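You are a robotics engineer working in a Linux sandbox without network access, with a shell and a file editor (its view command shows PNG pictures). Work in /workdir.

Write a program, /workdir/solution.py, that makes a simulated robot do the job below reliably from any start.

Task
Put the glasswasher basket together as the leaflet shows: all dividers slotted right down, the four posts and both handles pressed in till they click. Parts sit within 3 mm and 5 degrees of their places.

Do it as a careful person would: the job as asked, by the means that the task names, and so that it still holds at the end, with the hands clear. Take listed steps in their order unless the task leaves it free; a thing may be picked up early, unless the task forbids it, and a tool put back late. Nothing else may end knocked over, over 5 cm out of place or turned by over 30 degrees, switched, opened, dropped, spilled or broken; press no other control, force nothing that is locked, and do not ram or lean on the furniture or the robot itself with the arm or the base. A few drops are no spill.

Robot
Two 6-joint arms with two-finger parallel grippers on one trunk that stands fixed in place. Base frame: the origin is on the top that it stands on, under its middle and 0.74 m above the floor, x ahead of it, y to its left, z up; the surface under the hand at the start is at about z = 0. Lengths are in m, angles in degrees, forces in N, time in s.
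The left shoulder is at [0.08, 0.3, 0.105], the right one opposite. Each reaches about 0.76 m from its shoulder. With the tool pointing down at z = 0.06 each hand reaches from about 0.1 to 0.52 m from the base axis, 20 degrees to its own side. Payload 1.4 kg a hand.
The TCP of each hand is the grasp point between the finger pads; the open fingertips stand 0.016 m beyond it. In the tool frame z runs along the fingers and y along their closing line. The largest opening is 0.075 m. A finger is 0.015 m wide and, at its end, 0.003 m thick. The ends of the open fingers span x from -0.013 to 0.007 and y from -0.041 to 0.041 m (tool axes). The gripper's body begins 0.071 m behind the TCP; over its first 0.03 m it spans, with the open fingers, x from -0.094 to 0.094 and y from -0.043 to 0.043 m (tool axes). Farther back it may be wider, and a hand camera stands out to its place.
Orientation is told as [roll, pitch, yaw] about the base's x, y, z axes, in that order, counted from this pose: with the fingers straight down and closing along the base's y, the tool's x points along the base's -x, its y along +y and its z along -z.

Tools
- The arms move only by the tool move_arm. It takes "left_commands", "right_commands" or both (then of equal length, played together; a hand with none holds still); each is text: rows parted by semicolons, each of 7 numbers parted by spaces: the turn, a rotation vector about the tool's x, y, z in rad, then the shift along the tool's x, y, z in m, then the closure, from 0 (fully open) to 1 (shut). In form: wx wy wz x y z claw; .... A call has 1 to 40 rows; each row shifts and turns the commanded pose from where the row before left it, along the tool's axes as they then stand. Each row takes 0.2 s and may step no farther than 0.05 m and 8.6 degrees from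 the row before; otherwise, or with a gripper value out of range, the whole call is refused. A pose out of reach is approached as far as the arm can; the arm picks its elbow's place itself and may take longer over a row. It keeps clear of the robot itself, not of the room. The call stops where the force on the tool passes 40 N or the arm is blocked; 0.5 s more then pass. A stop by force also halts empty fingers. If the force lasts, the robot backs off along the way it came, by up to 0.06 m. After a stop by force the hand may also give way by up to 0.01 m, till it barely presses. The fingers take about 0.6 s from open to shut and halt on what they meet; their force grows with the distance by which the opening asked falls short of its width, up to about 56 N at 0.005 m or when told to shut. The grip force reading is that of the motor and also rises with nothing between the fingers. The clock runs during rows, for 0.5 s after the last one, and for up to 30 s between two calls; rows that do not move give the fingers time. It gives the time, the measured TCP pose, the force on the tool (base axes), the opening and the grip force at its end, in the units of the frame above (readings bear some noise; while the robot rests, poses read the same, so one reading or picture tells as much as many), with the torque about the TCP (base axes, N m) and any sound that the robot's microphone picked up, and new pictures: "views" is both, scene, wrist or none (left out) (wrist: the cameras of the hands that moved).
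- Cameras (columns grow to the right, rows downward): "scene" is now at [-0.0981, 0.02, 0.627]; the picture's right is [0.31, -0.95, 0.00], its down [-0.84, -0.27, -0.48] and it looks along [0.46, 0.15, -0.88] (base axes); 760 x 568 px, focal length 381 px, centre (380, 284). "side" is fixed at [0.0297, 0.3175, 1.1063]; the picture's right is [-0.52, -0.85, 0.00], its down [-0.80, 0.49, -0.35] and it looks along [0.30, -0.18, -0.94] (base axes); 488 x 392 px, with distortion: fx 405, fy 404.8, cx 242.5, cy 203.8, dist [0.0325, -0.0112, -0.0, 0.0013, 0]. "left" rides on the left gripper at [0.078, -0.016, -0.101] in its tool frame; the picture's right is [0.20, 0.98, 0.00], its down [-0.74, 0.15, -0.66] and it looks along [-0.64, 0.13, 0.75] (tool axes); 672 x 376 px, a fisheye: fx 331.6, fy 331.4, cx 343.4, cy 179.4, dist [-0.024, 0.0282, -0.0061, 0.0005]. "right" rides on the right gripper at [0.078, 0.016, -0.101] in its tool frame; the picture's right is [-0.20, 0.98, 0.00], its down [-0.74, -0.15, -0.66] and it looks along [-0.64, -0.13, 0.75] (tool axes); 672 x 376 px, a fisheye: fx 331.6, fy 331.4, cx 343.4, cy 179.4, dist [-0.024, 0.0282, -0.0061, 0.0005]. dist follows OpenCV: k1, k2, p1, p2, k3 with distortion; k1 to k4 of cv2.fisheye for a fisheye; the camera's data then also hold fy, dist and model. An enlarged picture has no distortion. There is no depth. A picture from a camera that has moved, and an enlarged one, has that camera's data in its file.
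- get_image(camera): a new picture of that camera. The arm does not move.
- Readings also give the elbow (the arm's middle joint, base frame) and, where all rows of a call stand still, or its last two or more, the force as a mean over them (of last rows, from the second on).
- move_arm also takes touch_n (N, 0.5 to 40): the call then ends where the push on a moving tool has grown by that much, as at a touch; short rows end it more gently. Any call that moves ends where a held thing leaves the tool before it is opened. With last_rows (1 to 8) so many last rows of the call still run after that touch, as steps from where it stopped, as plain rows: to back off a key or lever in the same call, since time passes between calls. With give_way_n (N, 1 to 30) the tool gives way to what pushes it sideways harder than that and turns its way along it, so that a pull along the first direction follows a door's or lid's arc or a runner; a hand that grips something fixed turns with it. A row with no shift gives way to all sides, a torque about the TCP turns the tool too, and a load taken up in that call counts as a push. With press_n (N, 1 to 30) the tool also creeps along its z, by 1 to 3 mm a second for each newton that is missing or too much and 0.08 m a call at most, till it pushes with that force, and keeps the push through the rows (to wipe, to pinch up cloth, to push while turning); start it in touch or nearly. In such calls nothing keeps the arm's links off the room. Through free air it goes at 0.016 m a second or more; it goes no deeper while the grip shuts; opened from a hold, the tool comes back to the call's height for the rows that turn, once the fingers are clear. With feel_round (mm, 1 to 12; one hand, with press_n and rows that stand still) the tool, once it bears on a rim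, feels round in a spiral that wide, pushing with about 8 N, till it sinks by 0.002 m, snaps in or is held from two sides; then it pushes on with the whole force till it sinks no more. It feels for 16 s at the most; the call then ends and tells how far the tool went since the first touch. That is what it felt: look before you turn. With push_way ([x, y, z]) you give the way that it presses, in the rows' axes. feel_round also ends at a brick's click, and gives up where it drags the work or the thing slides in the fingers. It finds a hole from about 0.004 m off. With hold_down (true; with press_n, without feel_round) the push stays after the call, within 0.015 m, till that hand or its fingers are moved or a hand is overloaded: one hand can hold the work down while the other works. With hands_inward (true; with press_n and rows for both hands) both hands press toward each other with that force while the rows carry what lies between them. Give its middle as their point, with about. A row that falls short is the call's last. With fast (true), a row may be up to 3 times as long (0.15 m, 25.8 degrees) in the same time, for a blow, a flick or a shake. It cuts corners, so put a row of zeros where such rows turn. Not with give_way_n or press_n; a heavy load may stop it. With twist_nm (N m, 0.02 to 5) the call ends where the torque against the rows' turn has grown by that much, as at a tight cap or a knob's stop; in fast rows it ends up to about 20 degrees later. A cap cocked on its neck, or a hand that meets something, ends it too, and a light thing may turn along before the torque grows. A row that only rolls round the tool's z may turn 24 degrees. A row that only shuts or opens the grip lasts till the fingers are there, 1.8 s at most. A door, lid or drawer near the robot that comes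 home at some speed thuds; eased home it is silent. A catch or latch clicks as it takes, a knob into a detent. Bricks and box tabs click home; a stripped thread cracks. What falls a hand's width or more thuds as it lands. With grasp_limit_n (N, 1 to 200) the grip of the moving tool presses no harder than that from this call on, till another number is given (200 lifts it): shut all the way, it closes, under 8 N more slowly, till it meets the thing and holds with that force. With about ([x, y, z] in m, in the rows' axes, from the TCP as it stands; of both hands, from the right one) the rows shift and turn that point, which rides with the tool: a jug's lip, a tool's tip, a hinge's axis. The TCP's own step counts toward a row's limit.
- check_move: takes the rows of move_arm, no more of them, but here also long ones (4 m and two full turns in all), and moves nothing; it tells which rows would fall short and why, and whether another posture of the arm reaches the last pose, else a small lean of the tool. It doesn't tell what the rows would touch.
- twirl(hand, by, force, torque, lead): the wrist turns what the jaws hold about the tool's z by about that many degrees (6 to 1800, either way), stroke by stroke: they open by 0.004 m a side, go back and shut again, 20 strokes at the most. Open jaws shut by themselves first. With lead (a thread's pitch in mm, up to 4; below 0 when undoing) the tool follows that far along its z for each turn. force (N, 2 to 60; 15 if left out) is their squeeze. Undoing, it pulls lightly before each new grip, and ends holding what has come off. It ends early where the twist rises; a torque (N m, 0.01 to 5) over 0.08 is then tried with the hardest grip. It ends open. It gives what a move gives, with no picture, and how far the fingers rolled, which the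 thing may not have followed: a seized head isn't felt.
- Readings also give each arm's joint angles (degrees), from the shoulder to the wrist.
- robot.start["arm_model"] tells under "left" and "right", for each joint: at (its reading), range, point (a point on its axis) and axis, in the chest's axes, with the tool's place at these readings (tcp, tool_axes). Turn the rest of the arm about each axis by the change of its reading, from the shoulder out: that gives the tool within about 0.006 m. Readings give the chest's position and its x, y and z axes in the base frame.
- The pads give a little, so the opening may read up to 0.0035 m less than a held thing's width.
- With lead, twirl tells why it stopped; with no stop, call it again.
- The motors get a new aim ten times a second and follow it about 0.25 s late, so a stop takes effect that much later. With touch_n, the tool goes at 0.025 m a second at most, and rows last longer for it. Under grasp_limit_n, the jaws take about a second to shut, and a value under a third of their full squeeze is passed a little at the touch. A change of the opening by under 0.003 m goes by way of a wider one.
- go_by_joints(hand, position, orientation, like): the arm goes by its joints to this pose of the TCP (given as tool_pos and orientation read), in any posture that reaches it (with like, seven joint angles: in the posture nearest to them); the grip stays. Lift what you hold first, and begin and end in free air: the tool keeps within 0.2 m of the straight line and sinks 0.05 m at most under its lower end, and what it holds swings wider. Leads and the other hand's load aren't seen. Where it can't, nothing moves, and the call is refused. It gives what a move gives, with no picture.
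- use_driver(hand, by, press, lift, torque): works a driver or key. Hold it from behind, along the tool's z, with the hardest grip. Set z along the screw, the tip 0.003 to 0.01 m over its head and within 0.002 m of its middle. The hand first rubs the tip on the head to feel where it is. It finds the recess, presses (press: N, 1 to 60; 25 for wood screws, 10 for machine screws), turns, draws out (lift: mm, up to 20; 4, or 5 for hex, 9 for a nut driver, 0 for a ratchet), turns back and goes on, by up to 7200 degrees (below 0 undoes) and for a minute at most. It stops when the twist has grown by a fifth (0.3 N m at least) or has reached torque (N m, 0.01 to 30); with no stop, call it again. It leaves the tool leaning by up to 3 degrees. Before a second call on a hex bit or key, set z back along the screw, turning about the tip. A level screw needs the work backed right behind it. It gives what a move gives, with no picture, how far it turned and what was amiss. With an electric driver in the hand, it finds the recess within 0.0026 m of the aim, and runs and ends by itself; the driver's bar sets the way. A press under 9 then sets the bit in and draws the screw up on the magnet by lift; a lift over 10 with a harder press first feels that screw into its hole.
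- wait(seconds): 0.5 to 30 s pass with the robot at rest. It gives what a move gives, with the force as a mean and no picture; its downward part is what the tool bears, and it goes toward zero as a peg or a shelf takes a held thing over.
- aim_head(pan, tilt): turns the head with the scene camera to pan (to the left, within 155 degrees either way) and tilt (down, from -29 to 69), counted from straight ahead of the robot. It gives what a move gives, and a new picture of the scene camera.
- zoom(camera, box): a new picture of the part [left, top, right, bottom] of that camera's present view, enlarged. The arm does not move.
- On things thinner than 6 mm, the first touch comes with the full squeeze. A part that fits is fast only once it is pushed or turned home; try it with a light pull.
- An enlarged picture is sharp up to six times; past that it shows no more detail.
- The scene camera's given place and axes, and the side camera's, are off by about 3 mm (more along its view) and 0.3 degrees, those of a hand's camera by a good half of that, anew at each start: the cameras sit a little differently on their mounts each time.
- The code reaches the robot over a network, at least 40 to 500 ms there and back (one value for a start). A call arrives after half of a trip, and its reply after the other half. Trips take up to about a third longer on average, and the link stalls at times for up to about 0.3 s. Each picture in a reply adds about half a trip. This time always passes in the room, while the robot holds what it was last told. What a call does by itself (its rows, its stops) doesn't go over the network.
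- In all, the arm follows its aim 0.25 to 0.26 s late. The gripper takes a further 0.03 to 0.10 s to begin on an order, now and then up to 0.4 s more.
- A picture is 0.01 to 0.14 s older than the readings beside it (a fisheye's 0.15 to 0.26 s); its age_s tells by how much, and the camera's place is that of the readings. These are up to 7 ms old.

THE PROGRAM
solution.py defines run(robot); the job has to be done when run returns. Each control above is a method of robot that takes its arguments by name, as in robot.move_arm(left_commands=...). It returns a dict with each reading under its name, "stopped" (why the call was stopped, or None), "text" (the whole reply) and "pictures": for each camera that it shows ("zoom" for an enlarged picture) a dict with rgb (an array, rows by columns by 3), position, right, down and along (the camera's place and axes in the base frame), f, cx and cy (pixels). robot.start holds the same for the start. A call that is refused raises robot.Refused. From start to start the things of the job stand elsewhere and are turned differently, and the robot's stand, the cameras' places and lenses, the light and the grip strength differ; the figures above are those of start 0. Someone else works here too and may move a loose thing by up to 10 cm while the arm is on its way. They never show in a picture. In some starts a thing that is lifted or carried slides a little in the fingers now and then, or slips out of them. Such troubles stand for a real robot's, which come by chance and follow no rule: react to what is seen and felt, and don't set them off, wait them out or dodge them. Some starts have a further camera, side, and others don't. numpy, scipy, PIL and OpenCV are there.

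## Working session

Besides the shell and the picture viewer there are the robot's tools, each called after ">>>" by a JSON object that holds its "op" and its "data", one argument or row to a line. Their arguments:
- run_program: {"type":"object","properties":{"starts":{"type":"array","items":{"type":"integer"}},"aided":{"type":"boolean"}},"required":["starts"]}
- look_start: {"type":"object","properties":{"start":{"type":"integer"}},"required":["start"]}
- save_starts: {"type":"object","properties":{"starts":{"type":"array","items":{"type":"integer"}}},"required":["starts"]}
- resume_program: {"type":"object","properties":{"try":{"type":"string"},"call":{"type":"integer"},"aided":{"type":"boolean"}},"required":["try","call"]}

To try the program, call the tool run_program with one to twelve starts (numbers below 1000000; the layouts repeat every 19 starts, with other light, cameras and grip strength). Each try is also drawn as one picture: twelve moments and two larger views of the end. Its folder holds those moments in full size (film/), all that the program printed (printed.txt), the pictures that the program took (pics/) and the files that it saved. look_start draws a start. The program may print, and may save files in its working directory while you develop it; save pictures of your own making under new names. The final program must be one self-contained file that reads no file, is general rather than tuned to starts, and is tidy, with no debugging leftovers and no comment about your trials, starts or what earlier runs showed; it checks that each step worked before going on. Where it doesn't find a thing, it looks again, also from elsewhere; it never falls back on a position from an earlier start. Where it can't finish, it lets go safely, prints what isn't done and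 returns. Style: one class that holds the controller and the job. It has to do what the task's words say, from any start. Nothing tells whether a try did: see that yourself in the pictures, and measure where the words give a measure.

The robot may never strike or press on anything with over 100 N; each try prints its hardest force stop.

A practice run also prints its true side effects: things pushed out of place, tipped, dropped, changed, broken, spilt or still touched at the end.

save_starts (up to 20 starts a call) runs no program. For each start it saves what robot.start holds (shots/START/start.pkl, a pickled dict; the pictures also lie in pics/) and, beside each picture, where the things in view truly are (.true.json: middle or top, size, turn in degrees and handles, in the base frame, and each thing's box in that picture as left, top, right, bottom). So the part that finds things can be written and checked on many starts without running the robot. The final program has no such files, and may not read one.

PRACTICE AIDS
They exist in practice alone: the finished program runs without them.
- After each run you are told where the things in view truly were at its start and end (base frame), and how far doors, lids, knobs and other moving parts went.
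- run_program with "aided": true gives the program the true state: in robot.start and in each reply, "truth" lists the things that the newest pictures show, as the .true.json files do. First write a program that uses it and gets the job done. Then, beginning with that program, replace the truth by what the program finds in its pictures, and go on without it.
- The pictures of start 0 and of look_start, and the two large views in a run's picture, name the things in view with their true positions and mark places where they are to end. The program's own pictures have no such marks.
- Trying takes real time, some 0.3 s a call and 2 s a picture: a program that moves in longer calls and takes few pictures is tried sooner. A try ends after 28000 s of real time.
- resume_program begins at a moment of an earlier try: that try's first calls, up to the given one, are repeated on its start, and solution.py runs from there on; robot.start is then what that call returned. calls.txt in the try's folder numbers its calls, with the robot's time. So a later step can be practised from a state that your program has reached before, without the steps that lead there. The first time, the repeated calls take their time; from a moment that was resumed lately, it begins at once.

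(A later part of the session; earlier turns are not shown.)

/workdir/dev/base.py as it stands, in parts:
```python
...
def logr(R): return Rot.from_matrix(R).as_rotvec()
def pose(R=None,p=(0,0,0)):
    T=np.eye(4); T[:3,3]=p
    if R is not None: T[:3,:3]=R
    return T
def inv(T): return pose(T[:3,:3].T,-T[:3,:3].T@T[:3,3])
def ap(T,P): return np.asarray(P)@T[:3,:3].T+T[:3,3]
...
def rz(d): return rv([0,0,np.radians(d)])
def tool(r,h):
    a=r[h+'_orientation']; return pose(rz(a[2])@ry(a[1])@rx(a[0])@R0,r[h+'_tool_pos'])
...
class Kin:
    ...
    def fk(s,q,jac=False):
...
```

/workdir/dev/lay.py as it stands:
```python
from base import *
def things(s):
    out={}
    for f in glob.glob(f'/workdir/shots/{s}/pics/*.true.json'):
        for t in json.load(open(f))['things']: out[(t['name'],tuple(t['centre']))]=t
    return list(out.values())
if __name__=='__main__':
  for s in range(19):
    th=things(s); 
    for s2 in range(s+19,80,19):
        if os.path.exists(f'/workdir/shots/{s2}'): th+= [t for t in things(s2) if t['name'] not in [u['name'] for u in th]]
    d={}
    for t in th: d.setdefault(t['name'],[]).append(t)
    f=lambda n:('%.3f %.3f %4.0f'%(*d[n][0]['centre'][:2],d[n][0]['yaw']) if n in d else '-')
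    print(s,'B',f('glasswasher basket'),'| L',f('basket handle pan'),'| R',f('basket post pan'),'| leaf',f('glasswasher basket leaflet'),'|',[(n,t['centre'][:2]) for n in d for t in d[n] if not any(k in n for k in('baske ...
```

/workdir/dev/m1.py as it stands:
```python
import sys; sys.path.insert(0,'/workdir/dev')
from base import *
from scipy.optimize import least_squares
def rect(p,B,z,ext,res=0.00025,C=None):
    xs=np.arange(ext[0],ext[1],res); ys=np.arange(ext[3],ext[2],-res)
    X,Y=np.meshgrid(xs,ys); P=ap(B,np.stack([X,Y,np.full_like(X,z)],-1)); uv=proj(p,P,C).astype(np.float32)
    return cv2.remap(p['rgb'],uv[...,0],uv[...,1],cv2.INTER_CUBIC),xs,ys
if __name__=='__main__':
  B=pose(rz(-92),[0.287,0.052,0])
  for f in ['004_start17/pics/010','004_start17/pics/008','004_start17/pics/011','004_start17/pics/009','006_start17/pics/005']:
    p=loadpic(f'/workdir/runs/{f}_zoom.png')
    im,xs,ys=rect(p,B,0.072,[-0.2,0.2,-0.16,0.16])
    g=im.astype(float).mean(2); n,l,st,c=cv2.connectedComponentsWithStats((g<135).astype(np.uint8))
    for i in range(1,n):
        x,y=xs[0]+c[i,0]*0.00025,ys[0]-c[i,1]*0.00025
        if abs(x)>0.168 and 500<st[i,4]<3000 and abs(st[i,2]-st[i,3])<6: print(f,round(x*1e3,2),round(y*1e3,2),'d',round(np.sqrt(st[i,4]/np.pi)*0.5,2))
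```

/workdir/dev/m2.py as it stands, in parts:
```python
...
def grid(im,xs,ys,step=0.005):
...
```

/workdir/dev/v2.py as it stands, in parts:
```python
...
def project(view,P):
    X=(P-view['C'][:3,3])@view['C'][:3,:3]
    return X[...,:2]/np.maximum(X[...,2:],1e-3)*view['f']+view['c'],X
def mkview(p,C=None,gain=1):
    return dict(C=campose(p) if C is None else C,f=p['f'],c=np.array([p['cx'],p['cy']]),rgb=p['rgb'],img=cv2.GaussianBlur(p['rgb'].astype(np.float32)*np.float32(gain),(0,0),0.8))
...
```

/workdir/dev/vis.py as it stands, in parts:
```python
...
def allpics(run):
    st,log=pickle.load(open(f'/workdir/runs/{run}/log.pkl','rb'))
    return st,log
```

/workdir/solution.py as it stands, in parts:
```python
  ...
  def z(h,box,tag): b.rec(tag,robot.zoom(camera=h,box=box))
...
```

View /workdir/tmp/a.png

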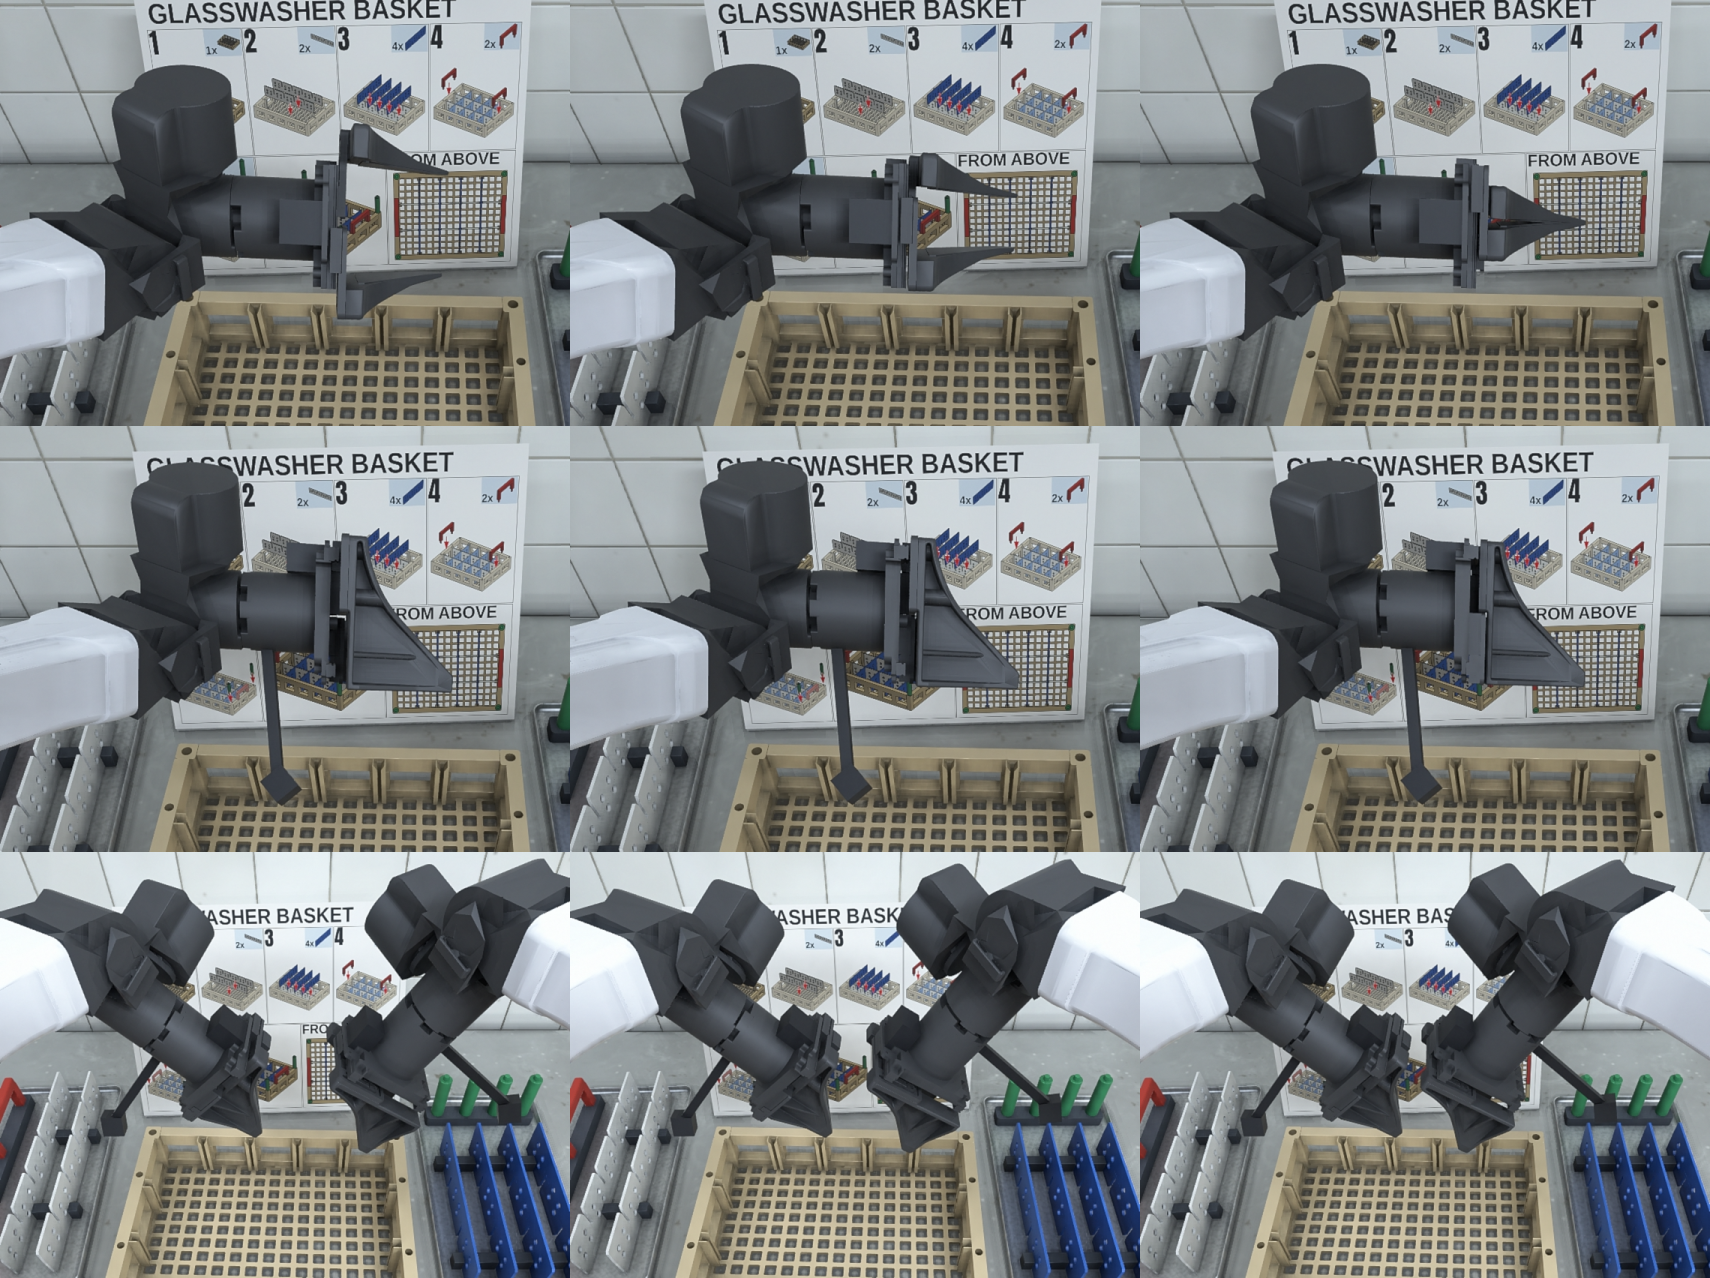

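```bash
cd /workdir/dev; cat m2.py | head -12; cat > m8.py <<'E'
from v2 import *
from m2 import grid
import vis
st,log=vis.allpics('009_start17'); ims=[]
for tag,r,cmd in log:
    if 'left_tool_pos' in r: last=r
    if tag in('x0','x1','y1'):
        v=mkview(r['pictures']['zoom']); T=tool(last,'left'); res=0.0005
        zs=np.arange(-0.30,0.04,res); a=np.arange(0.12,-0.16,-res); Z,A=np.meshgrid(zs,a)
        P=np.stack([np.full_like(Z,-0.03),A,Z],-1) if tag[0]=='x' else np.stack([A,0*Z,Z],-1)
        uv=project(v,ap(T,P))[0].astype(np.float32)
        im=cv2.remap(v['rgb'],uv[...,0],uv[...,1],cv2.INTER_CUBIC); im=np.uint8(255*(im/255.)**0.6)
        ims.append(grid(im,zs,a))
cv2.imwrite('/workdir/tmp/a.png',np.hstack(ims))
E
python m8.py
```

```text
import sys; sys.path.insert(0,'/workdir/dev')
from m1 import *
def grid(im,xs,ys,step=0.005):
    im=im[:,:,::-1].copy()
    for k in range(-100,100):
        v=k*step
        if xs[0]<=v<=xs[-1]:
            u=int(round((v-xs[0])/(xs[1]-xs[0]))); cv2.line(im,(u,0),(u,8 if k%2 else 14),(0,0,255),1)
            if k%2==0: cv2.putText(im,'%g'%round(v*1e3,1),(u-10,26),0,0.35,(0,0,255),1)
        if ys[-1]<=v<=ys[0]:
            u=int(round((ys[0]-v)/(xs[1]-xs[0]))); cv2.line(im,(0,u),(8 if k%2 else 14,u),(0,0,255),1)
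            if k%2==0: cv2.putText(im,'%g'%round(v*1e3,1),(16,u+4),0,0.35,(0,0,255),1)
```

View /workdir/tmp/a.png

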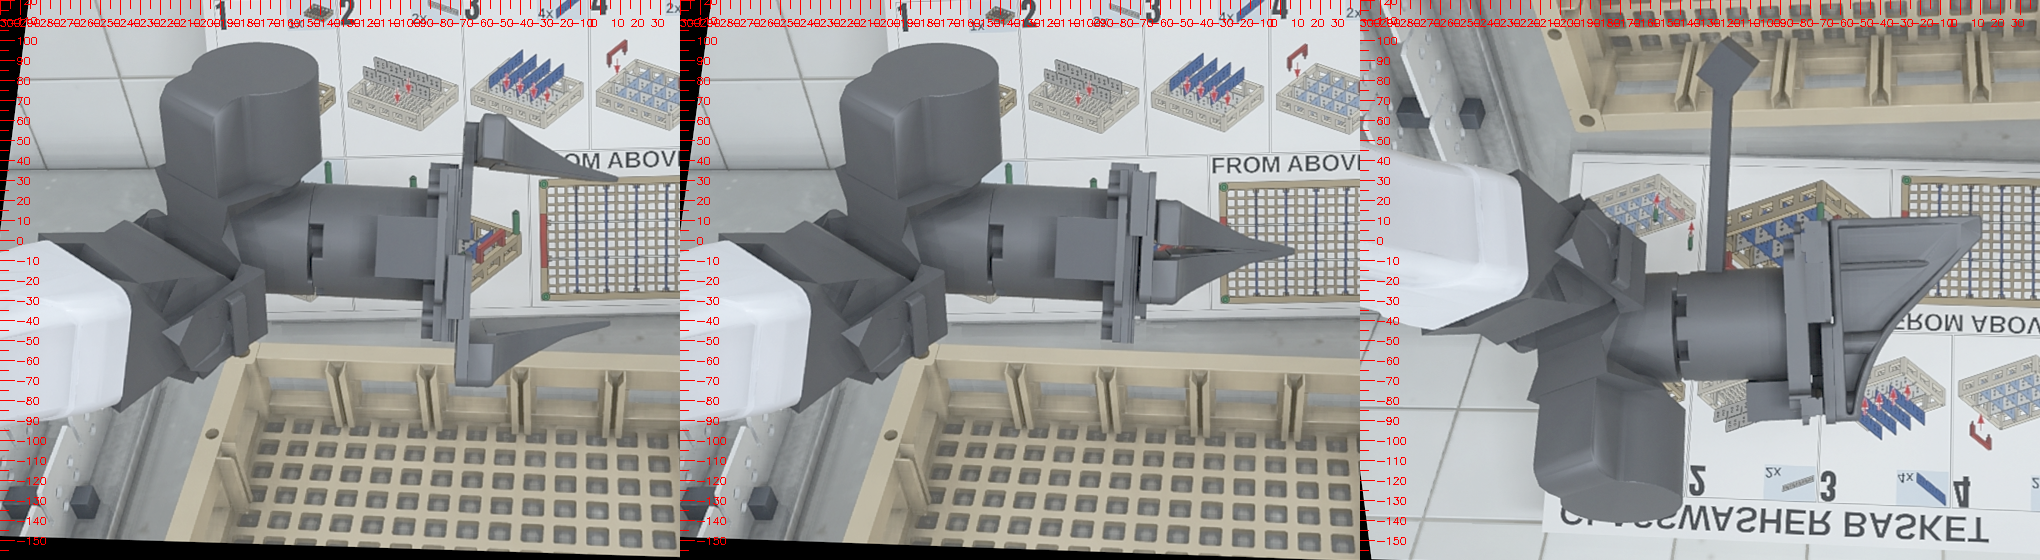

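```bash
cd /workdir/dev
cat > m9.py <<'E'
from lay import *
for s in range(19):
    th=things(s); d={}
    for t in th: d.setdefault(t['name'],[]).append(t)
    o=[]
    for pan,names in(('basket handle pan',('long divider','basket handle')),('basket post pan',('cross divider','stacking post'))):
        if pan not in d: continue
        P=pose(rz(d[pan][0]['yaw']+90),d[pan][0]['centre'])
        for n in names: o.append(sorted([tuple(int(round(v)) for v in ap(inv(P),t['centre'])[:2]*1e3)+(int(t['yaw']-d[pan][0]['yaw']),) for t in d.get(n,[])],key=lambda a:(round(a[1]/20),a[0])))
    print(s,*[' '.join('%d,%d,%d'%a for a in x)+' |' for x in o])
import vis
X=[];Y=[]
for run in ['009_start17','007_start17','008_start1','008_start4']:
    st,log=vis.allpics(run); K={h:Kin(st,h) for h in('left','right')}
    for tag,r,cmd in log:
        if 'left_tool_pos' not in r: continue
        for h in K:
            q=np.radians(r[h+'_joint angles'])[J]; T,Jm,_=K[h].fk(q,True); M=tool(r,h); c=cmd[h]
            dq=np.linalg.solve(Jm,np.r_[c[:3,3]-M[:3,3],logr(c[:3,:3]@M[:3,:3].T)])
            if np.abs(dq).max()<0.06: X.append(dq); Y.append(Jm.T@np.r_[r[h+'_force'],r[h+'_wrist_torque']])
X=np.array(X);Y=np.array(Y)
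for i in range(6): print(i,np.polyfit(X[:,i],Y[:,i],1),np.corrcoef(X[:,i],Y[:,i])[0,1].round(2),np.degrees(np.percentile(X[:,i],[5,25,50,75,95])))
E
python m9.py
```

```text
0 0,-65,90 -1,-15,90 | -85,56,0 86,54,0 | -42,-68,0 -42,-23,0 -43,22,0 -43,67,0 | 141,-67,0 141,-22,0 141,23,0 141,68,0 |
1 0,-65,90 0,-15,90 | -85,55,0 85,55,0 | -43,-67,0 -43,-22,0 -42,23,0 -43,68,0 | 141,-68,0 140,-23,0 140,22,0 141,67,0 |
2 0,-65,90 0,-15,90 | -86,54,0 84,56,0 | -43,-67,0 -43,-22,0 -43,23,0 -43,68,0 | 140,-22,0 140,23,0 140,68,0 |
3 0,-65,90 1,-15,90 | -85,55,0 85,56,0 | -42,-68,0 -43,-23,0 -43,22,0 -43,68,0 | 140,-66,0 140,-22,0 140,23,0 140,68,0 |
4 0,-65,90 0,-15,90 | -85,55,0 85,55,0 | -44,-68,0 -44,-23,0 -43,22,0 -43,67,0 | 139,-69,0 139,-24,0 140,21,0 140,66,0 |
5 0,-65,90 1,-15,90 | -84,54,0 86,55,0 | -42,-68,0 -42,-23,0 -44,22,0 -44,67,0 | 140,-67,0 140,-22,0 140,23,0 140,68,0 |
6 0,-65,90 0,-15,90 | -85,55,0 85,54,0 | -43,-68,0 -43,-23,0 -42,22,0 -42,67,0 | 140,-69,0 140,-24,0 141,21,0 141,66,0 |
7 0,-65,90 0,-15,90 | -85,55,0 85,54,0 | -43,-68,0 -42,-22,0 -43,23,0 -43,68,0 | 140,-66,0 141,-21,0 140,24,0 140,69,0 |
8 1,-66,90 0,-15,90 | -85,54,0 84,55,0 | -43,-67,0 -43,-22,0 -42,23,0 -42,68,0 | 139,-69,0 140,-24,0 141,21,0 141,66,0 |
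9 0,-65,90 0,-15,90 | -85,56,0 85,54,0 | -43,-68,0 -43,-23,0 -43,22,0 -43,67,0 | 140,-67,0 140,-22,0 140,23,0 140,68,0 |
10 0,-65,90 -1,-15,90 | -86,56,0 84,55,0 | -43,-68,0 -43,-23,0 -43,22,0 -44,67,0 | 140,-67,0 140,-22,0 140,23,0 139,68,0 |
11 0,-65,90 0,-15,90 | -85,55,0 85,55,0 | -44,-68,0 -43,-23,0 -43,23,0 -42,68,0 | 139,-69,0 140,-24,0 140,21,0 141,66,0 |
12 0,-65,90 0,-15,90 | -85,55,0 85,55,0 | -43,-67,0 -43,-22,0 -43,23,0 -43,68,0 | 140,-68,0 140,-23,0 140,22,0 140,67,0 |
13 0,-65,90 0,-15,90 | -84,55,0 86,55,0 | -42,-68,0 -43,-23,0 -43,22,0 -44,67,0 | 140,-68,0 140,-23,0 140,22,0 140,67,0 |
14 0,-65,90 0,-15,90 | -84,55,0 85,54,0 | -42,-68,0 -43,-23,0 -44,22,0 -44,67,0 | 140,-66,0 140,-21,0 140,24,0 140,69,0 |
15 -1,-65,90 0,-15,90 | -85,55,0 84,54,0 | -44,-67,0 -43,-22,0 -42,23,0 -43,68,0 | 140,-68,0 140,-23,0 140,22,0 141,66,0 |
16 0,-65,90 0,-15,90 | -85,55,0 85,55,0 | -43,-67,0 -43,-22,0 -42,23,0 -42,68,0 | 140,-69,0 140,-24,0 140,21,0 141,67,0 |
17 1,-65,90 0,-15,90 | -84,55,0 86,55,0 | -43,-68,0 -43,-23,0 -43,22,0 -43,67,0 | 140,-68,0 140,-23,0 140,22,0 140,67,0 |
18 0,-65,90 0,-15,90 | -85,56,0 86,54,0 | -43,-67,0 -43,-23,0 -43,22,0 -44,67,0 | 141,-67,0 140,-22,0 140,23,0 140,68,0 |
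0 [-0.8584  0.0352] -0.05 [-1.3413 -0.2119  0.0932  0.3021  0.9472]
1 [-5.5935 -0.0194] -0.11 [-0.7885 -0.4098  0.0014  0.5001  1.0559]
2 [-63.5354   0.0086] -0.8 [-1.024  -0.5177 -0.02    0.3981  1.1237]
3 [1.4005 0.007 ] 0.03 [-0.7219  0.1514  0.3986  0.5758  0.9918]
4 [ 0.4732 -0.0318] 0.02 [-0.622  -0.3722 -0.0519  0.271   0.6669]
5 [-1.6013  0.0204] -0.19 [-0.9737 -0.5293 -0.0444  0.3894  0.8141]
```

```bash
cd /workdir/dev; python m7.py; python - <<'E'
import pickle
st,log=pickle.load(open('/workdir/runs/009_start17/log.pkl','rb'))
for tag,r,cmd in log:
    if tag in('l','near'):
        print(tag,repr(r['text'][-700:])); 
        if 'zoom' in r.get('pictures',{}): print({k:v for k,v in r['pictures']['zoom'].items() if k!='rgb'})
print({k:v for k,v in st['pictures']['left'].items() if k!='rgb'})
print({k:v for k,v in st['pictures']['scene'].items() if k!='rgb'})
E
cat ../runs/009_start17/calls.txt | head -12
```

```text
long [(62, 128), (39, 103), (127, 158), (63, 88), (72, 91), (98, 158)]
cross [(52, 112), (31, 85), (87, 122), (58, 75), (42, 69), (73, 122)]
handle [(68, 98), (32, 91), (49, 74), (52, 113)]
post [(48, 94), (36, 94), (25, 88), (36, 98)]
near " [1.2, -0.6, -0.1]\nleft_wrist_torque: [-0.01, 0.02, -0.01]\nleft_gripper_width: 0.0\nleft_gripper_force: 40.5\nleft_joint angles: [32.2, -2.4, 0.0, 92.0, 62.7, 52.8, -47.9]\nleft_elbow: [0.068, 0.2977, 0.3667]\nright_tool_pos: [0.296, -0.0631, 0.22]\nright_orientation: [0.5, -35.1, 89.8]\nright_force: [-1.2, -0.1, -0.7]\nright_wrist_torque: [-0.01, 0.07, 0.04]\nright_gripper_width: 0.0381\nright_gripper_force: 0.1\nright_joint angles: [36.8, 2.0, 0.0, 83.0, 72.5, 62.3, -47.6]\nright_elbow: [0.0833, -0.2832, 0.3696]\nright joints allow a turn about the tool's z of: [170.0, -70.0]\nchest position: [0.0, 0.0, 0.1049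]\nchest axes: [[1.0, 0.0, 0.0], [0.0, 1.0, 0.0], [0.0, 0.0, 1.0]]\nhead pan, tilt: [-0.1, 55.1]"
near '1.90 times; it has an f, cx and cy of its own'
{'position': array([-8.800e-02, -1.000e-04,  6.345e-01]), 'right': array([-0.0013, -1.    ,  0.    ]), 'down': array([-0.8198,  0.0011, -0.5727]), 'along': array([ 5.727e-01, -8.000e-04, -8.198e-01]), 'f': 704.9, 'cx': 410.4, 'cy': 465.4, 'age_s': 0.121}
near " [1.1, -0.3, -0.3]\nleft_wrist_torque: [-0.06, 0.02, -0.05]\nleft_gripper_width: 0.0\nleft_gripper_force: 40.4\nleft_joint angles: [32.2, -2.4, 0.0, 92.0, 62.7, 52.8, -47.9]\nleft_elbow: [0.068, 0.2977, 0.3667]\nright_tool_pos: [0.2966, -0.034, 0.2198]\nright_orientation: [0.6, -34.9, 89.7]\nright_force: [-3.0, -2.5, -2.1]\nright_wrist_torque: [-0.03, 0.02, 0.06]\nright_gripper_width: 0.0381\nright_gripper_force: 0.1\nright_joint angles: [41.0, 5.7, 0.0, 79.3, 70.8, 64.1, -43.3]\nright_elbow: [0.0937, -0.27, 0.3666]\nright joints allow a turn about the tool's z of: [170.0, -70.0]\nchest position: [0.0, 0.0, 0.1049]\nchest axes: [[1.0, 0.0, 0.0], [0.0, 1.0, 0.0], [0.0, 0.0, 1.0]]\nhead pan, tilt: [-0.1, 55.1]"
near '1.90 times; it has an f, cx and cy of its own'
{'position': array([-8.800e-02, -1.000e-04,  6.345e-01]), 'right': array([-0.0013, -1.    ,  0.    ]), 'down': array([-0.8198,  0.0011, -0.5727]), 'along': array([ 5.727e-01, -8.000e-04, -8.198e-01]), 'f': 704.9, 'cx': 410.4, 'cy': 465.4, 'age_s': 0.12}
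near "1.7, -0.7, -0.2]\nleft_wrist_torque: [-0.02, 0.01, -0.02]\nleft_gripper_width: 0.0\nleft_gripper_force: 41.5\nleft_joint angles: [32.2, -2.4, 0.0, 92.0, 62.7, 52.8, -47.9]\nleft_elbow: [0.068, 0.2977, 0.3667]\nright_tool_pos: [0.2968, -0.0196, 0.2201]\nright_orientation: [0.5, -35.0, 89.8]\nright_force: [-2.0, -2.1, -2.2]\nright_wrist_torque: [-0.01, 0.1, 0.07]\nright_gripper_width: 0.0381\nright_gripper_force: 0.0\nright_joint angles: [42.9, 7.6, 0.0, 77.2, 70.0, 64.9, -41.3]\nright_elbow: [0.1006, -0.2611, 0.3666]\nright joints allow a turn about the tool's z of: [170.0, -70.0]\nchest position: [0.0, 0.0, 0.1049]\nchest axes: [[1.0, 0.0, 0.0], [0.0, 1.0, 0.0], [0.0, 0.0, 1.0]]\nhead pan, tilt: [-0.1, 55.1]"
near '1.90 times; it has an f, cx and cy of its own'
{'position': array([-8.800e-02, -1.000e-04,  6.345e-01]), 'right': array([-0.0013, -1.    ,  0.    ]), 'down': array([-0.8198,  0.0011, -0.5727]), 'along': array([ 5.727e-01, -8.000e-04, -8.198e-01]), 'f': 704.9, 'cx': 410.4, 'cy': 465.4, 'age_s': 0.12}
l '0.47 times; it has an f, cx and cy of its own'
{'position': array([0.2855, 0.1863, 0.2326]), 'right': array([ 0.9768,  0.1442, -0.1578]), 'down': array([ 0.1671, -0.055 ,  0.9844]), 'along': array([ 0.1332, -0.9881, -0.0778]), 'f': 156.7, 'cx': 335.8, 'cy': 335.8, 'age_s': 0.206}
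{'position': array([0.322 , 0.2796, 0.2171]), 'right': array([-0.2037,  0.9789, -0.0085]), 'down': array([0.7416, 0.1601, 0.6516]), 'along': array([ 0.6392,  0.1265, -0.7586]), 'f': 331.6, 'cx': 343.4, 'cy': 179.4, 'fy': 331.4, 'dist': array([-0.024 ,  0.0282, -0.0061,  0.0005]), 'model': 'fisheye', 'age_s': 0.206}
{'position': array([-0.0902,  0.0076,  0.6324]), 'right': array([ 0.1076, -0.9942,  0.    ]), 'down': array([-0.8314, -0.09  , -0.5483]), 'along': array([ 0.5451,  0.059 , -0.8363]), 'f': 371.1, 'cx': 380.0, 'cy': 284.0, 'age_s': 0.107}
1 2.9 s move_arm
2 5.6 s move_arm
3 7.0 s aim_head
4 9.7 s move_arm
5 13.4 s move_arm
6 13.7 s zoom
7 15.8 s move_arm
8 16.1 s zoom
9 18.1 s move_arm
10 18.4 s zoom
11 22.7 s move_arm
12 23.0 s zoom
```

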